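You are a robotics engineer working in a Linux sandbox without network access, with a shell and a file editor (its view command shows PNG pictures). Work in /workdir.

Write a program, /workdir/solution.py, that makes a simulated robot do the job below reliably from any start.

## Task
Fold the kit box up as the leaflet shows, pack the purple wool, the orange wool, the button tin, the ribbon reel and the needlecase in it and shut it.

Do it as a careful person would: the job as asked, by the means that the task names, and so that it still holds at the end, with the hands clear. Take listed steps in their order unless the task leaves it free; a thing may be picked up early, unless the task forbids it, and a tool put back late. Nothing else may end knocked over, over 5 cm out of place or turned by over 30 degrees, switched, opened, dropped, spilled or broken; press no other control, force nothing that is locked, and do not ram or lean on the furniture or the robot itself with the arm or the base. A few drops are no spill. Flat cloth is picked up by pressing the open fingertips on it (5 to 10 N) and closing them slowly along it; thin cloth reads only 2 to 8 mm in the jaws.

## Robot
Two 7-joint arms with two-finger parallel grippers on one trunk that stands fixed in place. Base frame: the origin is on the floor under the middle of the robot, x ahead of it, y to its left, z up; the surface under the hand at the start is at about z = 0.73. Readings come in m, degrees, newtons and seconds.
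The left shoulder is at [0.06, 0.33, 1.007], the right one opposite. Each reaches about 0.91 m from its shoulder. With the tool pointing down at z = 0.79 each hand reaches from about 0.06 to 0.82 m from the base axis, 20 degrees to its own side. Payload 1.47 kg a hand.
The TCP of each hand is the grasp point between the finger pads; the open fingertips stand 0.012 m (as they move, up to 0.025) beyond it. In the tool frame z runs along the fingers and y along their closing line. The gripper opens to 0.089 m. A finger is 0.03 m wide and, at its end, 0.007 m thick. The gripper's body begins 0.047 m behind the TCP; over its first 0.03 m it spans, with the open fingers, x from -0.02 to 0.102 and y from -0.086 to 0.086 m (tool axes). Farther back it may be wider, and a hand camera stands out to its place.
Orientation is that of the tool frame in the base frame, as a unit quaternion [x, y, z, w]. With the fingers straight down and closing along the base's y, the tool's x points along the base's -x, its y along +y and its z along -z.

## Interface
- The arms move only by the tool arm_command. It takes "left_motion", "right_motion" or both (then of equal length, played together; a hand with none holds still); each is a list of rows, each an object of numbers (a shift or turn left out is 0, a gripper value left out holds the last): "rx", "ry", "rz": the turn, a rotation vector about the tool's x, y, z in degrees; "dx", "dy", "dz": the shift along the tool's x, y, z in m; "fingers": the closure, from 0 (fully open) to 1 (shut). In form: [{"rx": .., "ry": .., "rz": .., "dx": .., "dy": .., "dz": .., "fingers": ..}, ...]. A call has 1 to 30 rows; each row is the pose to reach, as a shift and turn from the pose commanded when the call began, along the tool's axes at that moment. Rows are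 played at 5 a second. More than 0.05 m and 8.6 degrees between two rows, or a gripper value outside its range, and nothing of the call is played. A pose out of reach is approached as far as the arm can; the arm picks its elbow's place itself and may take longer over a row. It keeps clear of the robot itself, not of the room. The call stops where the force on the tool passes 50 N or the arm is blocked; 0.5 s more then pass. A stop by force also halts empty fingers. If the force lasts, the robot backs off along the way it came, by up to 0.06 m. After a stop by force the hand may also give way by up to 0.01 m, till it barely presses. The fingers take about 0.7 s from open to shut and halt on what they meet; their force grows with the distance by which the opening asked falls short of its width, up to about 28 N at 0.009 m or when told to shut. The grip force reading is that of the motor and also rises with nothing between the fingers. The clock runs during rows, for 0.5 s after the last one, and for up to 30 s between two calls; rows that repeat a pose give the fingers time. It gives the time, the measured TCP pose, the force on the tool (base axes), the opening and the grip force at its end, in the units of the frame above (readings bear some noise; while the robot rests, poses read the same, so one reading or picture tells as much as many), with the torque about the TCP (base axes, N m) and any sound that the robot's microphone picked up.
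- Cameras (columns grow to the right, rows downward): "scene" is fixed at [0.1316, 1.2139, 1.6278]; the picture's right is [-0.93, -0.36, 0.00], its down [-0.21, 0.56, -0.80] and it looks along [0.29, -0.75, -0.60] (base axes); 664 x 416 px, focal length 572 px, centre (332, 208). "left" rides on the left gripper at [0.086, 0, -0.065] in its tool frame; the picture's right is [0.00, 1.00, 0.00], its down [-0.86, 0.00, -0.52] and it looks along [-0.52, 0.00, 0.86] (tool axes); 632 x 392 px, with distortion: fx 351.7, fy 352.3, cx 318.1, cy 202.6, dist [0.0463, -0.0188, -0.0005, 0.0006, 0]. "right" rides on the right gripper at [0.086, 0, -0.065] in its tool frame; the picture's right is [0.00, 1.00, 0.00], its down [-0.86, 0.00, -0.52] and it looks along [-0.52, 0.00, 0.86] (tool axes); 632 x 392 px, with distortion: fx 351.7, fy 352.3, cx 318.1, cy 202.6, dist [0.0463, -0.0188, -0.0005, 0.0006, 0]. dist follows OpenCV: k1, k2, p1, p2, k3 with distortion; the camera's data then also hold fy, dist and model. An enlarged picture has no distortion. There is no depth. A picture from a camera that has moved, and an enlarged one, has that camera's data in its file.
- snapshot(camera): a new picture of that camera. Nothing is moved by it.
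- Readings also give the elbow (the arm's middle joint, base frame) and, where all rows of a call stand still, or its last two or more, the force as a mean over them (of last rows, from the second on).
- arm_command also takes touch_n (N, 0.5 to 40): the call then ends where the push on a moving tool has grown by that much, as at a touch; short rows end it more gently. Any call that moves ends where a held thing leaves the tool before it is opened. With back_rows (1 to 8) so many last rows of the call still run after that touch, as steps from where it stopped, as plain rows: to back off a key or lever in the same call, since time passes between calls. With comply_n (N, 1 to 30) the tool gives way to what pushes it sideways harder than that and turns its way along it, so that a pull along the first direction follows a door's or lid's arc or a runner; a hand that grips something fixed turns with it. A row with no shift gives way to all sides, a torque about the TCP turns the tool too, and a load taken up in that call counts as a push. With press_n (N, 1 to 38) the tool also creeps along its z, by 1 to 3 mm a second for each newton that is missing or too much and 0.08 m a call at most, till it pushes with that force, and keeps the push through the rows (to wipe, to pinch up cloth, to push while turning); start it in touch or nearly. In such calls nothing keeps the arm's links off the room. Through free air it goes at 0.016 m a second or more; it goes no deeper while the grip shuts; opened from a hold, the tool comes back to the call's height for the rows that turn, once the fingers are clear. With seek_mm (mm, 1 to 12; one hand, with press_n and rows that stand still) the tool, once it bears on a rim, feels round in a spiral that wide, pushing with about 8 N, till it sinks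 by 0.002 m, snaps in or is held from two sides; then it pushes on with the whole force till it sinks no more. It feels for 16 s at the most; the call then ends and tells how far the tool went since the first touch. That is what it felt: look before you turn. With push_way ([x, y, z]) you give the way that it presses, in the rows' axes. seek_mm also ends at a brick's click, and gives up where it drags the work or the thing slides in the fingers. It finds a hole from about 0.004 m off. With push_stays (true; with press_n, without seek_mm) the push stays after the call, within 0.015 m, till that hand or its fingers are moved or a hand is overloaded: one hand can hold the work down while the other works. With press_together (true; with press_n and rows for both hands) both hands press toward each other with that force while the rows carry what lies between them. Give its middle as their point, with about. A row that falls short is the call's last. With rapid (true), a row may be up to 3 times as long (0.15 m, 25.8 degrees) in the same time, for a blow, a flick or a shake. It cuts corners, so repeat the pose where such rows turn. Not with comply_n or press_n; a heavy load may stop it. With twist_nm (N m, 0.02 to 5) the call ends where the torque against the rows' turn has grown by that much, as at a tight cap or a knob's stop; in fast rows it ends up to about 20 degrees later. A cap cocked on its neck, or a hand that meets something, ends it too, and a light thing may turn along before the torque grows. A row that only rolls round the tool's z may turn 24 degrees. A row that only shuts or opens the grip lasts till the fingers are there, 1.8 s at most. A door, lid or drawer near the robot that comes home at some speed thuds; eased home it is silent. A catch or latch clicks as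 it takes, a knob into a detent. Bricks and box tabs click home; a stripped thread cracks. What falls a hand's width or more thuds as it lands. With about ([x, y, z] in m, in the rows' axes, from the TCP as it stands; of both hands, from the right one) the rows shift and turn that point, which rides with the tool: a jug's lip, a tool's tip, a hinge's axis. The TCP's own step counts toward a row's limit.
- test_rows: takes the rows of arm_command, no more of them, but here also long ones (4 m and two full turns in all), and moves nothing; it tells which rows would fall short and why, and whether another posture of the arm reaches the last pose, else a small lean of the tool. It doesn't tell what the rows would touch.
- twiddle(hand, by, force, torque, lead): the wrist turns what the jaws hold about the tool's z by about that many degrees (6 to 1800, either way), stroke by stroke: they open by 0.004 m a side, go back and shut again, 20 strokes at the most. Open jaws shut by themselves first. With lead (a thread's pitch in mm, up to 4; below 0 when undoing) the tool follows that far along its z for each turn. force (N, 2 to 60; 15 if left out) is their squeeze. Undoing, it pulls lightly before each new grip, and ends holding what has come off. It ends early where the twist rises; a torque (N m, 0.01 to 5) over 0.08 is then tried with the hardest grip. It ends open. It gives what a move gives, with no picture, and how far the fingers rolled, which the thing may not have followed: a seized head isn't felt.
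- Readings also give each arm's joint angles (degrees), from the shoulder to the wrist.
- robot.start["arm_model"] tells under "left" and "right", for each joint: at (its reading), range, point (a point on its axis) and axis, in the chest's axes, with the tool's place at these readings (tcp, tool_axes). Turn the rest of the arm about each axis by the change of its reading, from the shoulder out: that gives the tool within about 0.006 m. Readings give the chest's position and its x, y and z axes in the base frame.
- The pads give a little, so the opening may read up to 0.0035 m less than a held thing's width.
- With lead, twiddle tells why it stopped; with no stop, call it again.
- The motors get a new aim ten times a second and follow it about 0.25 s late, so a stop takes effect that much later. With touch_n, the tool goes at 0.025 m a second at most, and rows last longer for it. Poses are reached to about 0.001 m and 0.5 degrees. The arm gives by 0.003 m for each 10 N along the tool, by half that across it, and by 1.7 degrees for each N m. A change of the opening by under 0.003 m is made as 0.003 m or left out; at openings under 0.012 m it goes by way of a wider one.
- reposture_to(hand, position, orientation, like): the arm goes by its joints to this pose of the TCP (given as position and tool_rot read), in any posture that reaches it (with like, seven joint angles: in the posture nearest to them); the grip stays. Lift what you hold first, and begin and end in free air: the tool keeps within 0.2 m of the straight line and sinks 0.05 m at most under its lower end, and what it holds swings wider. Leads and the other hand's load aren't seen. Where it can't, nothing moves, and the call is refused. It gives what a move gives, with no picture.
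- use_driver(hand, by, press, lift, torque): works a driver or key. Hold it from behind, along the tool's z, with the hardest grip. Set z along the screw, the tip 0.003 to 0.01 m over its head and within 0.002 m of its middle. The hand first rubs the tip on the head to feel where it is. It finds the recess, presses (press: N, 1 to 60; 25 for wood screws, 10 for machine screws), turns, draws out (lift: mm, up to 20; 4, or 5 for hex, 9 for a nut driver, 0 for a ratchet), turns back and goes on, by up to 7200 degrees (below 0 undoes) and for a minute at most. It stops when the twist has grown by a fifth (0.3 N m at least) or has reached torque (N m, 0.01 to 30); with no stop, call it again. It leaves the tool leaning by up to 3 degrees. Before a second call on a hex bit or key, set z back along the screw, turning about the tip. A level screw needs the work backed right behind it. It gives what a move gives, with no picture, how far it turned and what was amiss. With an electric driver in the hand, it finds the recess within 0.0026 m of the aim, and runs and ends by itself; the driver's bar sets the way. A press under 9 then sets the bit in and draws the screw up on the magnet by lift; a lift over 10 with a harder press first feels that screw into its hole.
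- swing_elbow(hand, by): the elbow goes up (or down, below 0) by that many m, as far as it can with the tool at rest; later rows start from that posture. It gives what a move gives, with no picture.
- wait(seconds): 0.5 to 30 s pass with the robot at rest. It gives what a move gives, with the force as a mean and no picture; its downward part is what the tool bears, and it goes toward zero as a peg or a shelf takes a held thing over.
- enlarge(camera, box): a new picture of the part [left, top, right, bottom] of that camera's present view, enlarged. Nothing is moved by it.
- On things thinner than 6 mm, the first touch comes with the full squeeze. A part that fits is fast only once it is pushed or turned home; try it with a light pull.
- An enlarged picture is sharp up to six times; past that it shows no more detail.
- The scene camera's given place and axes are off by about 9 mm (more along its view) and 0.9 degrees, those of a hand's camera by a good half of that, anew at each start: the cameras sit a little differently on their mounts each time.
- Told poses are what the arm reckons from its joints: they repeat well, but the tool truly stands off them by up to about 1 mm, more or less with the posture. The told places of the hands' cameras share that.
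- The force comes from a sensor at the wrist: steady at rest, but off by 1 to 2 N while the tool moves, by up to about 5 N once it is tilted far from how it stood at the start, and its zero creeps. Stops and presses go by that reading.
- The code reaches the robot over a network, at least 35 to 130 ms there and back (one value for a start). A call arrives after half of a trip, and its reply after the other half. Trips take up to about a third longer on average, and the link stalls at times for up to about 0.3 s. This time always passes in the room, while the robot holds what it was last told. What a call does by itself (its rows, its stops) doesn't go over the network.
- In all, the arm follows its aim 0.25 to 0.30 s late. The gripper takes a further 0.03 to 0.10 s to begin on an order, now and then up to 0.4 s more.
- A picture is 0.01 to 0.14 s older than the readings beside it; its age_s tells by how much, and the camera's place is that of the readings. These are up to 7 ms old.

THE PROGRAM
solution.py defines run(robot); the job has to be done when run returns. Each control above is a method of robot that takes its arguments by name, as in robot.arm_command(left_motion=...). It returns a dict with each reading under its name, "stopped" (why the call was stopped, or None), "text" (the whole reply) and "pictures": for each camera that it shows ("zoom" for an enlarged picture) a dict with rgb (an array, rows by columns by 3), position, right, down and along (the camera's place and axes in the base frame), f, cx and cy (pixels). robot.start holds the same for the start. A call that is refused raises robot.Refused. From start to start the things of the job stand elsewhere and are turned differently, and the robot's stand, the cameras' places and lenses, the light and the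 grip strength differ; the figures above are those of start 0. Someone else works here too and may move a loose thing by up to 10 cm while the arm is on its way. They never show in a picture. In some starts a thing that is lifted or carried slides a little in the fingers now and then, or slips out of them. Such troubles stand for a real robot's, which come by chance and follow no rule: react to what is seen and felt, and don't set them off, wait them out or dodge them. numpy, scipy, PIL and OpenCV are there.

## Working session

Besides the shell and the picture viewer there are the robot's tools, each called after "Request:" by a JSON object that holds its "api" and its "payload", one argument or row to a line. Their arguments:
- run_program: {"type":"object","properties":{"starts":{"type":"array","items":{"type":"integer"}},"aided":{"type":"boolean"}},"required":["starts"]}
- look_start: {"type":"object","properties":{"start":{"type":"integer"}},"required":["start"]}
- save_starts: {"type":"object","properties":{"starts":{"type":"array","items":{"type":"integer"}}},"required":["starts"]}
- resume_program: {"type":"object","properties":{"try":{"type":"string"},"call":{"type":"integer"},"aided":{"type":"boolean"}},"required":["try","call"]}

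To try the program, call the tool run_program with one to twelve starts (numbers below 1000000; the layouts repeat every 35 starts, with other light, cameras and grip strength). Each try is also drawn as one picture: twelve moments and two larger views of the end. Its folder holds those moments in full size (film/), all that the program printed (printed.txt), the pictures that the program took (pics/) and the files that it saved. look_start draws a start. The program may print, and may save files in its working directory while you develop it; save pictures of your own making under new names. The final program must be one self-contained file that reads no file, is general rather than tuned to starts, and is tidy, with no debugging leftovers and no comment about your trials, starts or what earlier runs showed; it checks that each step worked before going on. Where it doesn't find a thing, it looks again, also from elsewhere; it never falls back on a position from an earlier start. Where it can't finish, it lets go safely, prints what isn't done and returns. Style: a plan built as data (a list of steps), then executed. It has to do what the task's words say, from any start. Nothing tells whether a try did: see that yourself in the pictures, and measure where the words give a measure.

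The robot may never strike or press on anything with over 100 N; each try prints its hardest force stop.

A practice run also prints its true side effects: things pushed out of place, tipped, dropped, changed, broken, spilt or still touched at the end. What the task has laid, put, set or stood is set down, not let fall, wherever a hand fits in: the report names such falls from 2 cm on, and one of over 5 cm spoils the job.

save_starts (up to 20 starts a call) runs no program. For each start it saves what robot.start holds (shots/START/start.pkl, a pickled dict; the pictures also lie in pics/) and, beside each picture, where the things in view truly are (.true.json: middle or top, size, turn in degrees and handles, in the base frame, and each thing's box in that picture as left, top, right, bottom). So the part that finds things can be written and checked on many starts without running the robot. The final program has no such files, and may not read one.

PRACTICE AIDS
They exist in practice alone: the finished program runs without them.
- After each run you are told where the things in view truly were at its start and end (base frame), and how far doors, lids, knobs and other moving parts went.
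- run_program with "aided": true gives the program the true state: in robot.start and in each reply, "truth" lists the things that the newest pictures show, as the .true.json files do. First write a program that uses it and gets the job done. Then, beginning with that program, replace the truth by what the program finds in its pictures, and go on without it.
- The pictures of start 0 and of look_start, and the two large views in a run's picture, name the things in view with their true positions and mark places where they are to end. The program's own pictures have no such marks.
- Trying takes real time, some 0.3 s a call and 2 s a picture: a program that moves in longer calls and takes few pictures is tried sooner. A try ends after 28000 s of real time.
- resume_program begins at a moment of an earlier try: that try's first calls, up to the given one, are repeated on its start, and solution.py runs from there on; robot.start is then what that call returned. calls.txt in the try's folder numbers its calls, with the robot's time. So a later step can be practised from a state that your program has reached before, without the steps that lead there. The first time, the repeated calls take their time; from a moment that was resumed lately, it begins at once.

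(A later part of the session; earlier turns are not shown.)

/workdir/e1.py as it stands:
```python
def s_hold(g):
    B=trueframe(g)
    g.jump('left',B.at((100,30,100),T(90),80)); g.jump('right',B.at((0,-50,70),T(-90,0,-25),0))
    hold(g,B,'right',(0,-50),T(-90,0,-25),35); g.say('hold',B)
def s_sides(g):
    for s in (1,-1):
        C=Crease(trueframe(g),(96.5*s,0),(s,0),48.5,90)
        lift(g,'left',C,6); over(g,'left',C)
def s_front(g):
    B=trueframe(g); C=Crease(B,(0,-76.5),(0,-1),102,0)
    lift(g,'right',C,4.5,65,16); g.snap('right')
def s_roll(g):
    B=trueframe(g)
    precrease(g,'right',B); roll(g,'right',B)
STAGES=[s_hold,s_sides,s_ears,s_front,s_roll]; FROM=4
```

Request:
{"api": "run_program", "payload": {
  "starts": [0,6,8,30],
  "aided": true
}}

```text
start 0: the program ran to its end; ended at 493 s after 293 calls; force stops 0; side effects: none; picture: runs/049_start0/film.png
truly, at the start (base frame, m): kit box middle [0.49, 0.285, 0.731], turned -51.0 degrees; purple wool middle [0.818, -0.112, 0.739], turned 170.0 degrees; kit box inside top [0.492, 0.286, 0.733], turned -51.0 degrees; orange wool middle [0.544, 0.045, 0.739], turned -166.0 degrees; button tin middle [0.778, 0.006, 0.739], turned -100.0 degrees; ribbon reel middle [0.631, 0.019, 0.738], turned 132.0 degrees; needlecase middle [0.426, 0.045, 0.738], turned -86.0 degrees; kit box front wall middle [0.411, 0.221, 0.731], turned to -0.0 degrees (shut 90.0, open 0.0); kit box wall top middle [0.39, 0.204, 0.731], turned to -0.0 degrees (shut 90.0, open 0.0); kit box left front ear middle [0.335, 0.315, 0.731], turned to -0.0 degrees (shut 90.0, open 0.0); kit box inner wall middle [0.368, 0.187, 0.731], turned to -0.0 degrees (shut 90.0, open 0.0); kit box left side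 middle [0.414, 0.379, 0.731], turned to 0.0 degrees (shut 90.0, open 0.0); kit box right front ear middle [0.486, 0.126, 0.731], turned to -0.0 degrees (shut 90.0, open 0.0); kit box right side middle [0.566, 0.19, 0.731], turned to 0.0 degrees (shut 90.0, open 0.0); kit box back wall middle [0.569, 0.348, 0.731], turned to -0.0 degrees (shut 90.0, open 0.0); kit box left back ear middle [0.493, 0.442, 0.731], turned to 0.0 degrees (shut 90.0, open 0.0)
truly, at the end (base frame, m): kit box middle [0.467, 0.169, 0.731], turned -6.0 degrees; purple wool middle [0.818, -0.112, 0.739], turned 170.0 degrees; kit box inside top [0.468, 0.171, 0.733], turned -6.0 degrees; orange wool middle [0.56, -0.101, 0.739], turned -178.0 degrees; button tin middle [0.778, 0.006, 0.739], turned -100.0 degrees; ribbon reel middle [0.659, -0.05, 0.738], turned 125.0 degrees; needlecase middle [0.421, -0.092, 0.738], turned -98.0 degrees; kit box right front ear middle [0.528, 0.087, 0.757], turned to 86.3 degrees (shut 90.0, open 0.0); kit box left front ear middle [0.392, 0.101, 0.757], turned to 85.4 degrees (shut 90.0, open 0.0); kit box front wall middle [0.457, 0.068, 0.732], turned to 0.6 degrees (shut 90.0, open 0.0); kit box left side middle [0.371, 0.18, 0.756], turned to 87.9 degrees (shut 90.0, open 0.0); kit box right side middle [0.565, 0.159, 0.756], turned to 87.1 degrees (shut 90.0, open 0.0); kit box wall top middle [0.454, 0.041, 0.732], turned to -0.5 degrees (shut 90.0, open 0.0); kit box back wall middle [0.478, 0.27, 0.732], turned to 0.0 degrees (shut 90.0, open 0.0); kit box inner wall middle [0.451, 0.014, 0.732], turned to -0.6 degrees (shut 90.0, open 0.0); kit box left back ear middle [0.363, 0.275, 0.755], turned to -40.5 degrees (shut 90.0, open 0.0)
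truly, parts that move: kit box front wall turns from 90 (shut) to 0 (open) degrees: -0 at the start, -0 to 0.8 on the way, 0.6 at the end; kit box wall top turns from 90 (shut) to 0 (open) degrees: -0 at the start, -0.6 to 0.1 on the way, -0.5 at the end; kit box left front ear turns from 90 (shut) to 0 (open) degrees: -0 at the start, -77.8 to 151.5 on the way, 85.4 at the end; kit box inner wall turns from 90 (shut) to 0 (open) degrees: -0 at the start, -0.6 to 0.1 on the way, -0.6 at the end; kit box left side turns from 90 (shut) to 0 (open) degrees: 0 at the start, 0 to 160.8 on the way, 87.9 at the end; kit box right front ear turns from 90 (shut) to 0 (open) degrees: -0 at the start, -78.9 to 153.1 on the way, 86.3 at the end; kit box right side turns from 90 (shut) to 0 (open) degrees: 0 at the start, 0 to 161.2 on the way, 87.1 at the end; kit box back wall turns from 90 (shut) to 0 (open) degrees: -0 at the start, -0 to 0.3 on the way, 0 at the end

start 6: the program ran to its end; ended at 141 s after 82 calls; force stops 3, the hardest at 50 N; side effects: none; picture: runs/049_start6/film.png
truly, at the start (base frame, m): kit box middle [0.567, 0.165, 0.731], turned 125.0 degrees; purple wool middle [0.823, -0.2, 0.739], turned -36.0 degrees; kit box inside top [0.566, 0.164, 0.733], turned 125.0 degrees; orange wool middle [0.566, -0.246, 0.739], turned 44.0 degrees; button tin middle [0.562, -0.085, 0.739], turned -52.0 degrees; ribbon reel middle [0.705, -0.165, 0.738], turned 30.0 degrees; needlecase middle [0.717, -0.055, 0.738], turned -47.0 degrees; kit box right back ear middle [0.415, 0.205, 0.731], turned to 0.0 degrees (shut 90.0, open 0.0); kit box back wall middle [0.485, 0.106, 0.731], turned to -0.0 degrees (shut 90.0, open 0.0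); kit box right lid wing middle [0.34, 0.139, 0.731], turned to 0.0 degrees (shut 90.0, open 0.0); kit box lid middle [0.406, 0.051, 0.731], turned to 0.0 degrees (shut 90.0, open 0.0); kit box right side middle [0.497, 0.264, 0.731], turned to 0.0 degrees (shut 90.0, open 0.0); kit box lid flap middle [0.332, -0.002, 0.731], turned to 0.0 degrees (shut 90.0, open 0.0); kit box left back ear middle [0.555, 0.008, 0.731], turned to 0.0 degrees (shut 90.0, open 0.0); kit box left lid wing middle [0.468, -0.041, 0.731], turned to 0.0 degrees (shut 90.0, open 0.0); kit box right front ear middle [0.581, 0.323, 0.731], turned to -0.0 degrees (shut 90.0, open 0.0)
truly, at the end (base frame, m): kit box middle [0.565, 0.167, 0.731], turned 126.0 degrees; kit box inside top [0.563, 0.166, 0.733], turned 126.0 degrees; orange wool middle [0.566, -0.246, 0.739], turned 44.0 degrees; button tin middle [0.563, -0.108, 0.739], turned -54.0 degrees; ribbon reel middle [0.705, -0.165, 0.738], turned 30.0 degrees; needlecase middle [0.717, -0.055, 0.738], turned -47.0 degrees; leaflet middle [0.89, 0.134, 0.863], turned -91.0 degrees; kit box left front ear middle [0.719, 0.129, 0.732], turned to 0.0 degrees (shut 90.0, open 0.0); kit box right back ear middle [0.412, 0.207, 0.732], turned to 1.3 degrees (shut 90.0, open 0.0); kit box right lid wing middle [0.337, 0.141, 0.731], turned to -0.0 degrees (shut 90.0, open 0.0); kit box wall top middle [0.67, 0.243, 0.732], turned to -0.0 degrees (shut 90.0, open 0.0); kit box inner wall middle [0.692, 0.259, 0.732], turned to 0.0 degrees (shut 90.0, open 0.0); kit box front wall middle [0.647, 0.227, 0.732], turned to -0.0 degrees (shut 90.0, open 0.0); kit box back wall middle [0.482, 0.108, 0.732], turned to 0.0 degrees (shut 90.0, open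 0.0); kit box left side middle [0.635, 0.069, 0.732], turned to 0.0 degrees (shut 90.0, open 0.0); kit box lid middle [0.404, 0.052, 0.732], turned to -0.0 degrees (shut 90.0, open 0.0)
truly, parts that move: kit box right back ear turns from 90 (shut) to 0 (open) degrees: 0 at the start, 0 to 1.3 on the way, 1.3 at the end; kit box back wall turns from 90 (shut) to 0 (open) degrees: -0 at the start, -0 to -0 on the way, 0 at the end; kit box right lid wing turns from 90 (shut) to 0 (open) degrees: 0 at the start, 0 to 0 on the way, -0 at the end; kit box lid turns from 90 (shut) to 0 (open) degrees: 0 at the start, 0 to 0 on the way, -0 at the end; kit box right side turns from 90 (shut) to 0 (open) degrees: 0 at the start, 0 to 0.1 on the way, 0.1 at the end; kit box lid flap turns from 90 (shut) to 0 (open) degrees: 0 at the start, 0 to 0 on the way, -0 at the end; kit box left back ear turns from 90 (shut) to 0 (open) degrees: 0 at the start, 0 to 0 on the way, 0 at the end; kit box left lid wing turns from 90 (shut) to 0 (open) degrees: 0 at the start, 0 to 0 on the way, 0 at the end

start 8: the program ran to its end; ended at 681 s after 389 calls; force stops 0; side effects: none; picture: runs/049_start8/film.png
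truly, at the start (base frame, m): kit box middle [0.447, 0.132, 0.731], turned 24.0 degrees; purple wool middle [0.614, -0.101, 0.739], turned 137.0 degrees; kit box inside top [0.446, 0.134, 0.733], turned 24.0 degrees; orange wool middle [0.764, -0.165, 0.739], turned -13.0 degrees; button tin middle [0.55, -0.238, 0.739], turned 137.0 degrees; ribbon reel middle [0.687, -0.264, 0.738], turned 145.0 degrees; needlecase middle [0.83, -0.079, 0.738], turned 155.0 degrees; kit box front wall middle [0.488, 0.039, 0.731], turned to -0.0 degrees (shut 90.0, open 0.0); kit box wall top middle [0.499, 0.014, 0.731], turned to -0.0 degrees (shut 90.0, open 0.0); kit box left side middle [0.336, 0.083, 0.731], turned to 0.0 degrees (shut 90.0, open 0.0); kit box back wall middle [0.406, 0.225, 0.731], turned to -0.0 degrees (shut 90.0, open 0.0); kit box right side middle [0.558, 0.181, 0.731], turned to 0.0 degrees (shut 90.0, open 0.0); kit box inner wall middle [0.51, -0.011, 0.731], turned to -0.0 degrees (shut 90.0, open 0.0); kit box left front ear middle [0.377, -0.01, 0.731], turned to -0.0 degrees (shut 90.0, open 0.0); kit box right front ear middle [0.599, 0.087, 0.731], turned to -0.0 degrees (shut 90.0, open 0.0); kit box left back ear middle [0.296, 0.176, 0.731], turned to 0.0 degrees (shut 90.0, open 0.0)
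truly, at the end (base frame, m): kit box middle [0.459, 0.161, 0.732], turned -3.0 degrees; kit box inside top [0.459, 0.163, 0.733], turned -3.0 degrees; button tin middle [0.55, -0.238, 0.739], turned 137.0 degrees; kit box lid flap middle [0.472, 0.45, 0.732], turned to 0.3 degrees (shut 90.0, open 0.0); kit box lid middle [0.468, 0.358, 0.731], turned to 0.0 degrees (shut 90.0, open 0.0); kit box right lid wing middle [0.56, 0.357, 0.75], turned to 89.6 degrees (shut 90.0, open 0.0); kit box left lid wing middle [0.376, 0.366, 0.75], turned to 89.6 degrees (shut 90.0, open 0.0); kit box right back ear middle [0.531, 0.233, 0.756], turned to 85.5 degrees (shut 90.0, open 0.0); kit box left back ear middle [0.393, 0.24, 0.756], turned to 84.8 degrees (shut 90.0, open 0.0); kit box back wall middle [0.463, 0.262, 0.732], turned to -0.0 degrees (shut 90.0, open 0.0); kit box right side middle [0.555, 0.157, 0.756], turned to 89.9 degrees (shut 90.0, open 0.0); kit box left side middle [0.362, 0.166, 0.756], turned to 89.9 degrees (shut 90.0, open 0.0); kit box wall top middle [0.455, 0.088, 0.781], turned to 89.7 degrees (shut 90.0, open 0.0); kit box inner wall middle [0.455, 0.092, 0.756], turned to 89.5 degrees (shut 90.0, open 0.0); kit box front wall middle [0.455, 0.084, 0.756], turned to 89.4 degrees (shut 90.0, open 0.0); kit box right front ear middle [0.522, 0.085, 0.756], turned to 89.6 degrees (shut 90.0, open 0.0)
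truly, parts that move: kit box front wall turns from 90 (shut) to 0 (open) degrees: -0 at the start, -0 to 90.6 on the way, 89.4 at the end; kit box wall top turns from 90 (shut) to 0 (open) degrees: -0 at the start, -0.7 to 98.4 on the way, 89.7 at the end; kit box left side turns from 90 (shut) to 0 (open) degrees: 0 at the start, 0 to 160.7 on the way, 89.9 at the end; kit box back wall turns from 90 (shut) to 0 (open) degrees: -0 at the start, -0.2 to 0.6 on the way, -0 at the end; kit box right side turns from 90 (shut) to 0 (open) degrees: 0 at the start, -0.1 to 161.1 on the way, 89.9 at the end; kit box inner wall turns from 90 (shut) to 0 (open) degrees: -0 at the start, -0.4 to 109 on the way, 89.5 at the end; kit box left front ear turns from 90 (shut) to 0 (open) degrees: -0 at the start, -77.6 to 151.8 on the way, 89.6 at the end; kit box right front ear turns from 90 (shut) to 0 (open) degrees: -0 at the start, -78.9 to 153 on the way, 89.6 at the end

start 30: the program ran to its end; ended at 202 s after 127 calls; force stops 0; side effects: none; picture: runs/049_start30/film.png
truly, at the start (base frame, m): kit box middle [0.628, 0.341, 0.731], turned 18.0 degrees; purple wool middle [0.495, 0.123, 0.739], turned 26.0 degrees; kit box inside top [0.628, 0.342, 0.733], turned 18.0 degrees; orange wool middle [0.67, 0.028, 0.739], turned 109.0 degrees; button tin middle [0.538, -0.004, 0.739], turned 9.0 degrees; ribbon reel middle [0.785, 0.03, 0.738], turned -176.0 degrees; needlecase middle [0.702, -0.064, 0.738], turned 65.0 degrees; kit box left side middle [0.513, 0.304, 0.731], turned to 0.0 degrees (shut 90.0, open 0.0); kit box left back ear middle [0.482, 0.4, 0.731], turned to 0.0 degrees (shut 90.0, open 0.0); kit box left front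 ear middle [0.544, 0.206, 0.731], turned to -0.0 degrees (shut 90.0, open 0.0); kit box back wall middle [0.597, 0.437, 0.731], turned to -0.0 degrees (shut 90.0, open 0.0); kit box left lid wing middle [0.462, 0.498, 0.731], turned to 0.0 degrees (shut 90.0, open 0.0); kit box front wall middle [0.659, 0.244, 0.731], turned to -0.0 degrees (shut 90.0, open 0.0); kit box wall top middle [0.668, 0.218, 0.731], turned to -0.0 degrees (shut 90.0, open 0.0); kit box lid middle [0.568, 0.529, 0.731], turned to 0.0 degrees (shut 90.0, open 0.0); kit box inner wall middle [0.676, 0.192, 0.731], turned to -0.0 degrees (shut 90.0, open 0.0)
truly, at the end (base frame, m): kit box middle [0.49, 0.168, 0.732], turned -2.0 degrees; purple wool middle [0.361, -0.089, 0.739], turned 18.0 degrees; kit box inside top [0.49, 0.17, 0.733], turned -2.0 degrees; orange wool middle [0.451, -0.1, 0.739], turned 109.0 degrees; button tin middle [0.545, -0.092, 0.739], turned 1.0 degrees; ribbon reel middle [0.785, 0.03, 0.738], turned -176.0 degrees; needlecase middle [0.702, -0.064, 0.738], turned 65.0 degrees; kit box inner wall middle [0.484, 0.011, 0.732], turned to 0.0 degrees (shut 90.0, open 0.0); kit box wall top middle [0.485, 0.039, 0.732], turned to 0.0 degrees (shut 90.0, open 0.0); kit box front wall middle [0.486, 0.067, 0.732], turned to -0.0 degrees (shut 90.0, open 0.0); kit box left front ear middle [0.365, 0.071, 0.732], turned to -0.0 degrees (shut 90.0, open 0.0); kit box back wall middle [0.494, 0.269, 0.732], turned to -0.0 degrees (shut 90.0, open 0.0); kit box left back ear middle [0.374, 0.274, 0.732], turned to 0.3 degrees (shut 90.0, open 0.0); kit box left side middle [0.369, 0.173, 0.732], turned to -0.0 degrees (shut 90.0, open 0.0); kit box lid middle [0.498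, 0.365, 0.731], turned to 0.0 degrees (shut 90.0, open 0.0); kit box left lid wing middle [0.388, 0.373, 0.732], turned to 0.2 degrees (shut 90.0, open 0.0)
truly, parts that move: kit box left side turns from 90 (shut) to 0 (open) degrees: 0 at the start, -0.1 to 0.3 on the way, -0 at the end; kit box left back ear turns from 90 (shut) to 0 (open) degrees: 0 at the start, 0 to 0.3 on the way, 0.3 at the end; kit box left front ear turns from 90 (shut) to 0 (open) degrees: -0 at the start, -0.1 to -0 on the way, -0 at the end; kit box back wall turns from 90 (shut) to 0 (open) degrees: -0 at the start, -0 to -0 on the way, -0 at the end; kit box left lid wing turns from 90 (shut) to 0 (open) degrees: 0 at the start, 0 to 0.2 on the way, 0.2 at the end; kit box front wall turns from 90 (shut) to 0 (open) degrees: -0 at the start, -0 to -0 on the way, -0 at the end; kit box wall top turns from 90 (shut) to 0 (open) degrees: -0 at the start, -0 to -0 on the way, 0 at the end; kit box lid turns from 90 (shut) to 0 (open) degrees: 0 at the start, 0 to 0 on the way, 0 at the end
```

```bash
cd /workdir; for s in 0 6 8 30; do echo "--- $s"; cut -c1-150 runs/049_start$s/log.txt | grep -v "thing " | tail -42; done
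```

```text
--- 0
[0 #0] == find the flat box (cpu 0)
[10 #5]   fit 496 283 -51.6 err(5.1 3.9 -0.6) 735 / 1565
[10 #5] == measure the blank where it lies (cpu 1)
[25 #16]   fit 490 284 -51.3 err(0.7 0.0 -0.3) 3640 / 3850
[25 #16] == make room for folding (cpu 2)
[97 #69] == lay the blank square (cpu 4)
[103 #73]   fit 491 285 -51.3 err(0.5 0.3 -0.3) 1320 / 1390
[134 #89]   fit 454 187 -27.7 err(-0.1 1.0 0.3) 1440 / 1520
[134 #89] lay the blank square: the blank does not lie square
[139 #94]   fit 454 186 -27.7 err(-0.0 0.5 0.3) 1445 / 1520
[166 #110]   fit 470 165 -11.6 err(0.1 0.4 0.4) 1465 / 1540
[166 #110] lay the blank square: the blank does not lie square
[171 #115]   fit 470 165 -11.6 err(0.0 0.4 0.4) 1470 / 1540
[197 #131]   fit 480 171 -5.6 err(-0.2 0.1 0.4) 1485 / 1555
[197 #131] == measure the blank at the work place (cpu 7)
[228 #154]   fit 480 171 -5.6 err(-0.3 -0.5 0.4) 5130 / 5875
[228 #154] == raise the side walls (cpu 8)
[239 #161]   fit 481 171 -5.6 err(0.0 -1.2 0.4) 770 / 840
[292 #185]   fit 482 171 -5.7 err(-0.2 -1.3 0.3) 525 / 975
[292 #185]   fold ('side', 1) 96.0 true 93.0
[292 #185]   fold ('side', -1) 90.0 true 92.2
[292 #185] == turn in the front ears (cpu 10)
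[306 #193]   fit 478 170 -6.1 err(-0.2 2.0 -0.1) 930 / 1235
[342 #207]   fit 477 170 -6.0 err(-0.8 2.4 -0.0) 890 / 1240
[342 #207]   fold ('ear', 1, -1) 93.0 true 86.6
[342 #207]   fold ('ear', -1, -1) 63.0 true 85.6
[342 #207] == raise the front wall (cpu 12)
[378 #225] raise the front wall: the edge slips off the finger
[396 #238]   fit 474 171 -6.1 err(-1.5 1.7 -0.1) 915 / 1230
[431 #256] raise the front wall: the edge slips off the finger
[449 #269]   fit 470 171 -6.1 err(-0.8 2.1 -0.1) 895 / 1205
[484 #287] raise the front wall: the edge slips off the finger
[493 #293] Not done: raise the front wall; roll the front wall over and lock it; turn in the back ears; fold the wings; fold the flap; raise the back 
[493 #293] end fro=1 top=-0 e--=85 inn=-1 s-=88 e+-=86 s+=87 bac=0 e-+=-40 e++=-42 lid=-0 w-=0 w+=-0 fla=0
--- 6
[0 #0] == find the flat box (cpu 0)
[10 #5]   fit 563 166 125.3 err(3.5 2.4 0.3) 1595 / 1715
[10 #5] == measure the blank where it lies (cpu 1)
[25 #16]   fit 567 163 125.2 err(-1.9 1.0 0.2) 3920 / 4055
[25 #16] == make room for folding (cpu 2)
[52 #35] == lay the blank square (cpu 3)
[58 #39]   fit 567 163 125.2 err(-1.9 1.0 0.2) 1305 / 1365
[74 #46] lay the blank square: stopped in row 4 (left hand): the force on the tool passed its limit at 50 N (the readings are from after the stop); th
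[89 #55]   fit 565 166 125.5 err(-0.9 1.2 -0.5) 1295 / 1360
[104 #62] lay the blank square: stopped in row 4 (left hand): the force on the tool passed its limit at 50 N (the readings are from after the stop); t
[119 #71]   fit 564 165 125.5 err(-1.1 1.6 -0.5) 1345 / 1410
[134 #78] lay the blank square: stopped in row 4 (left hand): the force on the tool passed its limit at 50 N (the readings are from after the stop); t
[141 #82] Not done: lay the blank square; measure the blank at the work place; raise the side walls; turn in the front ears; raise the front wall; rol
[141 #82] end e++=1 bac=0 w+=-0 lid=-0 s+=0 fla=-0 e-+=0 w-=0 e+-=0 fro=-0 s-=0 top=-0 e--=0 inn=0
--- 8
[72 #46]   fit 467 166 0.7 err(-0.1 1.8 -0.3) 1480 / 1565
[98 #62]   fit 475 169 -2.7 err(0.2 1.3 0.3) 1465 / 1545
[98 #62] == measure the blank at the work place (cpu 5)
[127 #85]   fit 475 169 -2.4 err(-0.2 0.7 0.6) 5775 / 6375
[127 #85] == raise the side walls (cpu 6)
[138 #92]   fit 476 169 -2.4 err(0.2 0.2 -0.4) 770 / 890
[188 #114]   fit 477 169 -2.5 err(0.4 0.1 0.5) 820 / 1160
[188 #114]   fold ('side', 1) 93.0 true 92.3
[188 #114]   fold ('side', -1) 93.0 true 92.0
[188 #114] == turn in the front ears (cpu 7)
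[201 #122]   fit 473 167 -2.8 err(0.4 1.3 0.2) 1065 / 1475
[238 #136]   fit 473 167 -2.8 err(0.2 1.1 0.2) 1140 / 1490
[238 #136]   fold ('ear', 1, -1) 63.0 true 86.5
[238 #136]   fold ('ear', -1, -1) 84.0 true 85.8
[238 #136] == raise the front wall (cpu 9)
[273 #154] raise the front wall: the edge slips off the finger
[292 #167]   fit 470 168 -2.8 err(-0.3 1.5 0.2) 1150 / 1505
[328 #185] raise the front wall: the edge slips off the finger
[346 #198]   fit 466 168 -2.8 err(0.2 1.1 0.2) 1155 / 1515
[370 #211]   fit 466 168 -2.9 err(-0.1 1.0 0.1) 1445 / 1650
[370 #211]   fold front 45.0 true 47.1
[370 #211] == roll the front wall over and lock it (cpu 10)
[410 #234]   fit 466 168 -3.0 err(0.1 1.2 0.0) 985 / 1125
[410 #234]   fold front 126.0 true 89.4
[410 #234] == turn in the back ears (cpu 11)
[422 #242]   fit 463 170 -2.8 err(0.0 1.1 0.2) 1030 / 1165
[457 #256]   fit 463 170 -2.8 err(-0.4 0.7 0.2) 835 / 965
[457 #256]   fold ('ear', 1, 1) 30.0 true 85.7
[457 #256]   fold ('ear', -1, 1) 33.0 true 85.0
[457 #256] == fold the wings (cpu 13)
[473 #265]   fit 464 172 -2.8 err(0.3 1.4 0.2) 990 / 1115
[510 #285]   fit 464 172 -2.8 err(0.3 1.5 0.2) 780 / 945
[510 #285]   fold ('wing', 1) 93.0 true 89.7
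[510 #285]   fold ('wing', -1) 93.0 true 89.7
[510 #285] == fold the flap (cpu 14)
[551 #309] fold the flap: the edge slips off the finger
[571 #322]   fit 463 171 -2.7 err(-0.1 1.7 0.3) 810 / 955
[611 #346] fold the flap: the edge slips off the finger
[632 #359]   fit 461 168 -2.7 err(0.4 1.7 0.3) 815 / 950
[671 #383] fold the flap: the edge slips off the finger
[681 #389] Not done: fold the flap; raise the back wall; pack the purple wool; pack the orange wool; pack the button tin; pack the ribbon reel; pack t
[681 #389] end fro=89 top=90 s-=90 bac=-0 s+=90 inn=89 e--=90 e+-=90 e-+=85 e++=86 w+=90 lid=0 w-=90 fla=0
--- 30
[0 #0] == find the flat box (cpu 0)
[11 #5]   fit 633 350 18.1 err(7.3 7.2 0.1) 1080 / 1560
[11 #5] == measure the blank where it lies (cpu 1)
[26 #16]   fit 629 342 17.7 err(1.4 0.2 -0.3) 3420 / 3730
[26 #16] == make room for folding (cpu 2)
[45 #30] make room for folding: the button tin is not in the grip
[94 #63] == lay the blank square (cpu 4)
[100 #67]   fit 630 342 17.8 err(2.2 0.3 -0.2) 1490 / 1560
[132 #83]   fit 553 178 10.9 err(1.3 -0.1 -0.1) 1560 / 1645
[132 #83] lay the blank square: the blank does not lie square
[138 #88]   fit 554 179 11.0 err(2.0 0.3 0.0) 1485 / 1555
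[166 #104]   fit 505 167 0.0 err(1.9 0.3 0.0) 1570 / 1640
[166 #104] lay the blank square: the blank does not lie square
[171 #109]   fit 505 167 0.0 err(2.1 0.2 0.0) 1480 / 1555
[199 #125]   fit 492 168 -2.5 err(2.1 0.4 -0.5) 1495 / 1570
[199 #125] lay the blank square: the blank does not lie square
[202 #127] Not done: lay the blank square; measure the blank at the work place; raise the side walls; turn in the front ears; raise the front wall; ro
[202 #127] end s-=-0 e-+=0 e--=-0 bac=-0 w-=0 fro=-0 top=0 lid=0 inn=0 fla=0 w+=0 e++=-0 s+=0 e+-=0
```

```bash
cd /workdir; grep -v ">>" runs/049_start0/detail.txt | sed -n '74,90p;208,226p' | cut -c1-170; echo; grep -v ">>" runs/049_start6/detail.txt | sed -n '40,47p' | cut -c1-200; echo;  grep -v ">>" runs/049_start8/detail.txt | sed -n '199,234p;286,309p' | cut -c1-170
```

```text
#74 105.6 travel:513<square_blank:863
#75 107.1 travel:518<square_blank:863 R(-1 -1 -1) w0.0
#76 110.9 travel:513<square_blank:863 L(-1 -1 -0)
#77 113.1 travel:518<square_blank:863 L(-0 -1 -1) w0.0
#78 114.4 square_blank:864 L(-0 -1 -1) w0.0 w0.0
#79 115.6 square_blank:865 L(-0 -2 1) w0.0 w0.0
#80 117.0 square_blank:866 L(-2 -1 3) w0.0 w0.0
#81 121.0 square_blank:867 L(0 2 6) w0.0 w0.0 KIT[454 186 2 y-28 t0]
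#82 122.5 square_blank:868 L(-0 -1 -0) w0.0 w0.0
#83 123.5 rise:504<travel:509 L(-1 -1 -1) w0.0
#84 125.8 travel:513<find_blank:807 L(-1 -1 -1)
#85 127.2 travel:518<find_blank:807 L(-1 -1 -1) w88.9
#86 128.2 rise:504<travel:509 L(-1 -0 -1) w0.0
#87 131.7 travel:513<find_blank:810
#88 133.5 travel:518<find_blank:810 w88.9
#89 133.5 look:438<find_blank:811
#90 135.4 fingers:491<let_go:1131 w88.9
#208 345.2 travel:513<lift_edge:914 L(-0 -0 29)
#209 346.7 travel:518<lift_edge:914 L(-1 -2 31) w80.6
#210 348.2 lift_edge:916<crease_front:978 L(-1 -2 31) w80.6 STOP row 4 (right hand): the force on the tool changed by as much as 
#211 349.4 lift_edge:919<crease_front:978 L(-1 -2 30) R(-0 -3 3) w81.7
#212 351.4 press:496<lift_edge:920 L(-1 -1 31) R(-1 -5 4) w82.4
#213 355.2 lift_edge:924<crease_front:978 L(-1 -2 30) w80.6
#214 356.2 rise:504<travel:509 L(-0 -1 31) w80.6
#215 357.9 travel:518<lift_edge:914 L(-1 -2 32) w80.6
#216 359.4 lift_edge:916<crease_front:978 L(-1 -1 31) w80.6 STOP row 4 (right hand): the force on the tool changed by as much as 
#217 360.6 lift_edge:919<crease_front:978 L(-1 -2 31) R(-0 -3 5) w82.1
#218 362.6 press:496<lift_edge:920 L(-1 -1 31) R(-1 -5 5) w82.4
#219 366.4 lift_edge:924<crease_front:978 L(-0 -1 28) w80.6
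#220 367.4 rise:504<travel:509 L(-1 -1 31) w80.6
#221 369.0 travel:518<lift_edge:914 L(-2 -1 31) w80.6
#222 370.5 lift_edge:916<crease_front:978 L(-2 -0 31) w80.6 STOP row 4 (right hand): the force on the tool changed by as much as 
#223 371.7 lift_edge:919<crease_front:978 L(-1 -1 31) R(0 -3 4) w81.7
#224 373.7 press:496<lift_edge:920 L(-1 -1 31) R(-0 -5 4) w82.4
#225 377.5 lift_edge:924<crease_front:978 L(-1 -1 31) w80.6
#226 379.3 press:496<unpin:602 L(1 0 5) w0.0 KIT[475 169 1 y-6 t0]

#40 61.4 travel:513<square_blank:863
#41 63.6 travel:518<square_blank:863 w0.0
#42 66.6 travel:513<square_blank:863
#43 68.8 travel:518<square_blank:863 w0.0
#44 70.8 square_blank:864 w0.0 w0.0
#45 72.1 square_blank:865 L(1 0 3) w0.0 w0.0
#46 73.8 square_blank:866 w0.0 w0.0 STOP row 4 (left hand): the force on the tool passed its limit at 50 
#47 75.2 fingers:491<let_go:1131 L(-0 1 1) w9.6

#199 348.7 travel:513<lift_edge:914 L(1 -1 28)
#200 350.0 travel:518<lift_edge:914 L(-1 0 32) w80.7
#201 351.4 lift_edge:916<crease_front:978 L(-1 0 31) w80.7 STOP row 4 (right hand): the force on the tool changed by as much as 
#202 352.6 lift_edge:919<crease_front:978 L(-1 0 31) R(-1 -2 4) w81.8
#203 354.6 press:496<lift_edge:920 L(-1 0 31) R(-1 -5 5) w82.5
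#204 358.4 lift_edge:924<crease_front:978 L(-1 0 31) R(-1 -4 4) w82.1 inn=11 top=12 fro=53
#205 359.9 crease_front:979 L(-0 0 28) R(-1 -2 0) w35.5 inn=6 top=7 fro=86 e+-=89 e--=89
#206 362.1 crease_front:980 L(-0 0 30) R(-1 -3 3) w30.7 inn=13 top=58 fro=91 e+-=93 e--=92
#207 365.1 crease_front:981 L(-1 0 31) w30.3 inn=1 top=27 fro=47 e+-=86
#208 366.1 rise:504<crease_front:983 L(-1 -0 31) w30.3
#209 368.6 travel:513<look_at_box:574 L(-1 0 32) e--=86
#210 369.8 travel:518<look_at_box:574 L(-1 0 31) w88.8
#211 369.8 look:438<look_at_box:575
#212 374.0 travel:513<lock_front:998 L(-0 -0 28)
#213 375.6 travel:518<lock_front:998 L(-1 0 31) w50.7
#214 379.5 lock_front:999 L(-1 0 31) R(0 -2 2) w59.6 top=57 inn=10 fro=91 e--=91 e+-=92
#215 380.9 lock_front:1002 L(-1 0 31) R(-0 -3 3) w48.5 top=76
#216 382.9 lock_front:1002 L(-1 0 32) R(0 -0 2) w45.1 top=89 e+-=90 s+=89 s-=89 STOP row 4 (right hand): the held thing left the tool; the commanded 
#217 383.7 lock_front:1002 L(-1 0 31) R(-0 -1 4) w44.8 top=92
#218 384.9 lock_front:1002 L(-1 0 31) R(-3 -3 8) w38.5 top=98 inn=20
#219 386.1 lock_front:1002 L(-1 0 31) R(-2 -3 9) w28.1 inn=43
#220 387.2 lock_front:1002 L(-1 0 31) R(-2 -1 8) w21.1 inn=58
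#221 389.6 lock_front:1003 L(-1 0 31) R(-1 0 4) w31.4 inn=55 top=97
#222 391.6 lock_front:1005 L(-1 0 31) R(-0 -2 5) w26.3 inn=62 fro=89
#223 393.0 lock_front:1005 L(-1 0 31) R(-2 -5 6) w16.3 inn=98 top=73
#224 395.1 lock_front:1005 L(-1 0 31) R(0 -4 0) w9.2 inn=109 top=71
#225 396.7 lock_front:1005 L(-1 0 30) R(4 3 -6) w9.2
#226 398.3 lock_front:1005 L(-1 0 31) w12.9 inn=102 top=77
#227 400.1 lock_front:1006 L(-1 0 31) w0.0
#228 401.1 lock_front:1007 L(-1 0 32) w0.0
#229 404.1 press:496<lock_front:1008 L(-0 0 30) R(-7 -7 19) w0.0 top=90 inn=89 fro=91 heard: click, click
#230 405.2 rise:504<lock_front:1010 L(-1 0 31) w0.0
#231 406.2 rise:504<travel:509 L(-1 -0 31) w0.0
#232 408.3 travel:513<look_at_box:574 L(-0 -0 30)
#233 409.7 travel:518<look_at_box:574 L(-1 0 31) w88.8
#234 409.7 look:438<look_at_box:575
#286 514.2 travel:513<lift_edge:914 R(-2 -3 36)
#287 515.8 travel:518<lift_edge:914 w30.7 R(-2 -3 36)
#288 517.1 lift_edge:916<fold_flap:1028 L(1 1 1) w30.3 R(-1 -2 35) STOP row 4 (left hand): the force on the tool changed by as much as w
#289 518.3 lift_edge:919<fold_flap:1028 L(1 2 2) w30.7 R(-2 -2 35)
#290 520.3 press:496<lift_edge:920 L(1 7 2) w32.6 R(-2 -2 35)
#291 522.0 lift_edge:924<fold_flap:1028 L(2 3 -1) w31.1 R(-2 -2 35) fla=5 STOP row 4 (left hand): the held thing left the tool; the commanded p
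#292 522.7 lift_edge:924<fold_flap:1028 L(1 6 -1) w31.4 R(-2 -2 35)
#293 525.7 lift_edge:924<fold_flap:1028 w30.7 R(-2 -3 35) fla=0
#294 526.9 rise:504<travel:509 w30.7 R(-2 -2 36)
#295 528.3 travel:518<lift_edge:914 w30.7 R(-2 -2 36)
#296 529.6 lift_edge:916<fold_flap:1028 w30.7 R(-1 -2 35) STOP row 4 (left hand): the force on the tool changed by as much as w
#297 530.8 lift_edge:919<fold_flap:1028 L(0 2 3) w30.7 R(-2 -2 35)
#298 532.8 press:496<lift_edge:920 L(0 7 2) w31.8 R(-2 -2 35)
#299 534.4 lift_edge:924<fold_flap:1028 L(1 3 -1) w31.1 R(-2 -3 36) fla=7 STOP row 4 (left hand): the held thing left the tool; the commanded p
#300 535.2 lift_edge:924<fold_flap:1028 L(0 6 -1) w31.4 R(-2 -3 36)
#301 538.2 lift_edge:924<fold_flap:1028 w30.7 R(-1 -2 35) fla=0
#302 539.4 rise:504<travel:509 w30.7 R(-2 -3 36)
#303 540.7 travel:518<lift_edge:914 w30.7 R(-2 -3 35)
#304 542.0 lift_edge:916<fold_flap:1028 w30.7 R(-1 -2 35) STOP row 4 (left hand): the force on the tool changed by as much as w
#305 543.2 lift_edge:919<fold_flap:1028 L(-0 1 3) w30.7 R(-1 -2 35)
#306 545.2 press:496<lift_edge:920 L(-0 8 2) w32.6 R(-2 -2 35)
#307 546.9 lift_edge:924<fold_flap:1028 L(1 3 -1) w31.1 R(-2 -3 35) fla=7 STOP row 4 (left hand): the held thing left the tool; the commanded p
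#308 547.7 lift_edge:924<fold_flap:1028 L(0 6 -1) w31.4 R(-2 -3 35)
#309 550.7 lift_edge:924<fold_flap:1028 w30.7 R(-2 -2 35) fla=0
```

View /workdir/runs/049_start30/film.png

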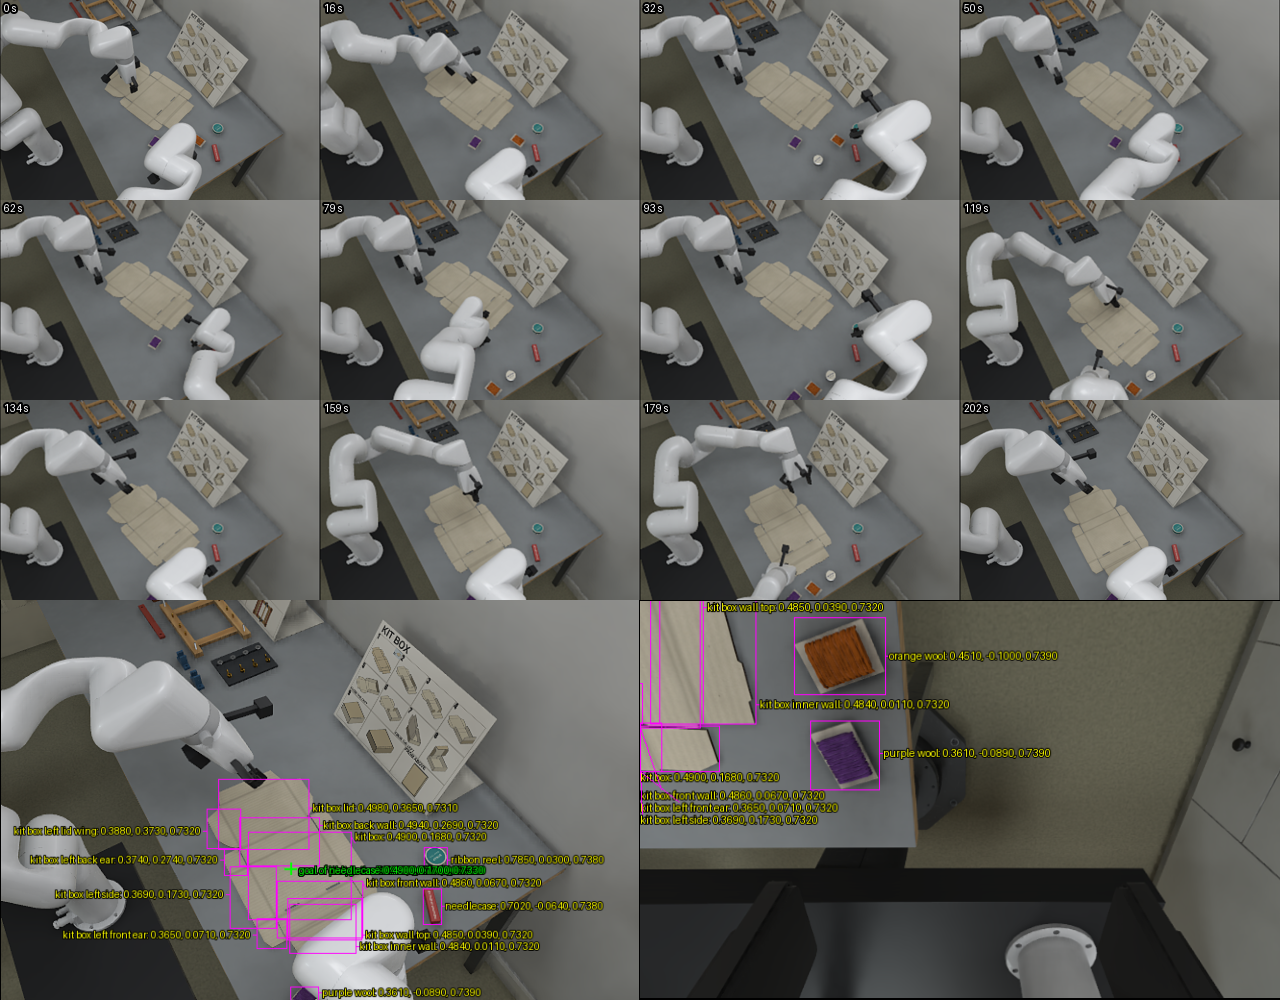

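```bash
cd /workdir; ls *.py; grep -n "def lift" -A32 $(grep -l "def lift" *.py | grep -v solution | tail -1) | cut -c1-190 | head -70; grep -n "lift[a-z_]*(" *.py | grep -v solution | cut -c1-200 | head -20
```

```text
build.py
dev.py
e1.py
e2.py
e3.py
geo.py
lay.py
lib0.py
lib1.py
lib2.py
mock.py
mock2.py
mont.py
rect.py
scan.py
solution.py
vt.py
vt2.py
3:def lift(g,h,C,comp=6,amax=65,first=11):
4-    B=C.B; L=C.L
5-    g.go(**{h:[C.at(L+7,70,80,3),C.at(L+7,7,80,3)]})
6-    goal=C.at(L+7,-5,80,3)
7-    g.go(**{h:goal},touch_n=2,step=0.003)
8-    z=-5+(g.pose(h)[0][2]-goal[0][2])*1000; print('table',round(z,1)); z-=2.0
9-    r=L-comp
10-    g.go(**{h:[C.at(L+5,z,80,3),C.at(r,z,80,3)]},step=0.004,hold=1); g.say('edge',B)
11-    arc=lambda a: C.at(r*np.cos(a),z+r*np.sin(a),80,3)
12-    g.go(**{h:[arc(a) for a in np.linspace(0,(first+2)/r,7)[1:]]}); g.say('lift1',B)
13-    g.go(**{h:[C.at(L+4,first,80,3),C.at(L+5,z+1,80,3),C.at(L+2,z,80,3)]},step=0.004); g.say('down',B)
14-    g.go(**{h:[C.at(r,z,80,3)]},step=0.004,hold=1); g.say('edge2',B)
15-    g.go(**{h:[arc(a) for a in np.radians(list(range(2,20,2))+list(range(20,amax+1,5)))]}); g.say('lifted',B)
16-def over(g,h,C,amax=160,force=26,dwell=25):
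17-    B=C.B; L=C.L; rho=0.75*L
18-    def arc(a):
19-        t=np.radians(a); return C.at(rho*np.cos(t)+1.5*np.sin(t),1.5+rho*np.sin(t)-1.5*np.cos(t))
20-    g.go(**{h:[arc(x) for x in np.linspace(90,amax,7)]},step=0.007); g.say('arc',B)
21-    g.go(**{h:arc(amax)},hold=dwell,press_n=force,push_way=way(g,h,B,(*(-0.3*C.n),-1))); g.say('pressed',B)
22-    g.go(**{h:[arc(x) for x in np.linspace(amax,80,6)[1:]]+[C.at(20,45),C.at(20,85)]},hold=1); g.say('released',B)
23-    g.sync(h)
24-def ear(g,h,B,s,e,dwell=15):
25-    def at(u,dv,z=14,lu=0):
26-        R=T(0,s*lu,30*e); sg=np.sign(R.apply([0,1,0])[1]*-e)
27-        return B.at((s*u,e*(73.3+dv),z),R,0,(0,sg*7,0))
28-    g.go(**{h:[at(165,26,85,8),at(165,26,14,8)]}); g.say('ear start',B)
29-    g.go(**{h:[at(135,38,14,8),at(100,42,14,8),at(77,34,14,8)]},step=0.014); g.say('ear a',B)
30-    g.go(**{h:[at(58,15,14,2),at(53,-3,14,-3),at(53,-28,14,-8),at(62,-37,14,-8)]},step=0.012,hold=1+dwell); g.say('ear c',B)
31-    g.go(**{h:[at(50,-25,14,-8),at(50,-3,14,-3),at(50,22),at(50,22,85)]},step=0.02); g.say('ear off',B)
32-def precrease(g,h,B):
33-    C=Crease(B,(0,-76.5),(0,-1),102,0)
34-    def top(phi,rho=38):
35-        t=np.radians(phi); return (-2-rho*np.sin(t)+2*np.cos(t),52+rho*np.cos(t)+2*np.sin(t))
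--
42:def lift(g,h,C,comp=6,amax=65,w=80):
43-    B=C.B; L=C.L
44-    g.go(**{h:[C.at(L+7,70,w,3),C.at(L+7,7,w,3)]})
45-    goal=C.at(L+7,-5,w,3)
46-    g.go(**{h:goal},touch_n=2,step=0.003)
47-    z=-5+(g.pose(h)[0][2]-goal[0][2])*1000; print('table',round(z,1)); z-=2.0
48-    r=L-comp
49-    g.go(**{h:[C.at(L+5,z,w,3),C.at(r,z,w,3)]},step=0.004,hold=1); g.say('edge',B)
50-    arc=lambda a: C.at(r*np.cos(a),z+r*np.sin(a),w,3)
51-    g.go(**{h:[arc(a) for a in np.radians(list(range(2,20,2))+list(range(20,amax+1,5)))]}); g.say('lifted',B)
52-def over2(g,h,C,amax=160,dwell=0,w=80,lean=0):
53-    B=C.B; L=C.L; rho=0.75*L
54-    def arc(a):
55-        t=np.radians(a); return C.at(rho*np.cos(t)+1.5*np.sin(t),1.5+rho*np.sin(t)-1.5*np.cos(t),w,lean)
56-    g.go(**{h:[arc(x) for x in np.linspace(90,amax,9)]},step=0.007,hold=1+dwell); g.say('arc',B)
57-    g.go(**{h:[arc(x) for x in np.linspace(amax,80,6)[1:]]+[C.at(20,45,w,lean),C.at(20,85,w,lean)]},hold=1); g.say('released',B)
58-def s_backears(g):
59-    B=trueframe(g)
60-    g.go(right=[B.at((0,-73,75),T(0),30),B.at((0,-73,22),T(0),30)]); g.go(right=B.at((0,-73,22),T(0),0),hold=2); g.say('grip',B)
61-    rise(g,'left',0.11)
62-    C=Frame((0.49,0.08),-5)
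63-    g.go(right=[Frame(B.c+(C.c-B.c)*t,B.yaw+(C.yaw-B.yaw)*t).at((0,-73,22),T(0),0) for t in np.linspace(0,1,12)[1:]],hold=1); g.say('moved',C)
64-    B=C
65-    if type(g.robot).__name__=='Mock': g.robot.truth[0].update(centre=[0.49,0.08,0.731],yaw=-5)
66-    g.jump('left',B.at((150,110,110),T(0,8,30),0))
67-    ear(g,'left',B,1,1); ear(g,'left',B,-1,1)
68-def s_wings(g):
69-    B=trueframe(g)
70-    g.go(right=[B.at((0,-73,22),T(0),30),B.at((0,-73,110),T(0),30)])
71-    g.jump('left',B.at((100,260,110),T(90),80))
72-    g.jump('right',B.at((0,100,130),T(-90,0,-25),0))
73-    hold(g,B,'right',(0,160),T(-90,0,-25),35); g.say('hold',B)
74-    for s in (1,-1):
--
83:def lift(g,h,C,force=10,amax=65,w=80,z0=None):
84-    B=C.B; L=C.L; r=L-force/2
e1.py:8:        lift(g,'left',C,6); over(g,'left',C)
e1.py:11:    lift(g,'right',C,4.5,65,16); g.snap('right')
lib1.py:10:def lift(g,h,C,comp=7,amax=70):
lib1.py:47:        lift(g,'left',C,6); over(g,'left',C,175)
lib2.py:3:def lift(g,h,C,comp=6,amax=65,first=11):
lib2.py:42:def lift(g,h,C,comp=6,amax=65,w=80):
lib2.py:76:        lift(g,'left',C,6); over2(g,'left',C,165)
lib2.py:81:    lift(g,'left',C,6,w=30); over2(g,'left',C,185,25,w=20,lean=15)
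lib2.py:83:def lift(g,h,C,force=10,amax=65,w=80,z0=None):
lib2.py:110:    lift(g,'left',C,8,50,30)
lib2.py:173:        lift(g,'left',C); over2(g,'left',C,184); g.sync('left')
lib2.py:178:    lift(g,'left',C,w=30); over2(g,'left',C,118,0,w=30,lean=15); g.sync('left')
```

```bash
cd /workdir; sed -n '83,96p' lib2.py | cut -c1-220; sed -n '8,14p' e1.py | cut -c1-200; grep -n "def T\b\|def T(" -A3 lib0.py | head; grep -n "class Crease" -A12 lib1.py | cut -c1-200
```

```text
def lift(g,h,C,force=10,amax=65,w=80,z0=None):
    B=C.B; L=C.L; r=L-force/2
    for k in range(3):
        g.go(**{h:[C.at(L+7,max(70,L*np.sin(np.radians(amax))),w,3),C.at(L+7,7,w,3)]})
        goal=C.at(L+7,-5,w,3)
        g.go(**{h:goal},touch_n=2,step=0.003)
        z=-5+(g.pose(h)[0][2]-goal[0][2])*1000; print('table',round(z,1)); z-=2.0
        g.go(**{h:[C.at(L+5,z,w,3),C.at(L,z,w,3)]},step=0.004)
        g.go(**{h:C.at(L,z,w,3)},hold=6,press_n=force,push_way=way(g,h,B,(*-C.n,0))); g.say('edge',B)
        arc=lambda a: C.at(r*np.cos(a),z+r*np.sin(a),w,3)
        g.cmd[h]=arc(0)[:2]
        g.go(**{h:[arc(a) for a in np.radians([1.5,3.5,6,9,12,16]+list(range(20,amax+1,5)))]}); g.say('lifted',B)
        if np.linalg.norm(g.force(h))>3 or type(g.robot).__name__=='Mock': return
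        g.sync(h)
        lift(g,'left',C,6); over(g,'left',C)
def s_front(g):
    B=trueframe(g); C=Crease(B,(0,-76.5),(0,-1),102,0)
    lift(g,'right',C,4.5,65,16); g.snap('right')
def s_roll(g):
    B=trueframe(g)
    precrease(g,'right',B); roll(g,'right',B)
6:class Crease:
7-    def __init__(s,B,H,n,L,cam): s.B=B; s.H=A(*H); s.n=A(*n); s.L=L; s.cam=cam
8-    def at(s,r,z,w=80,lean=0,side=1):
9-        return pad(s.B,(*(s.H+s.n*r),z),T(s.cam,*(s.n*lean)),w,s.n*side)
10-def lift(g,h,C,comp=7,amax=70):
11-    B=C.B; L=C.L
12-    g.go(**{h:[C.at(L+7,70,80,3),C.at(L+7,7,80,3)]})
13-    goal=C.at(L+7,-5,80,3)
14-    g.go(**{h:goal},touch_n=2,step=0.003)
15-    z=-5+(g.pose(h)[0][2]-goal[0][2])*1000; print('table',round(z,1)); z-=1.5
16-    g.go(**{h:C.at(L-comp,z,80,3)},hold=1,step=0.004); g.say('edge',B)
17-    r=L-comp
18-    g.go(**{h:[C.at((r-t)*np.cos(t),z+(r-t)*np.sin(t),80,3) for t in np.radians(list(range(2,20,2))+list(range(20,amax+1,5)))]},hold=1); g.say('lifted',B)
```

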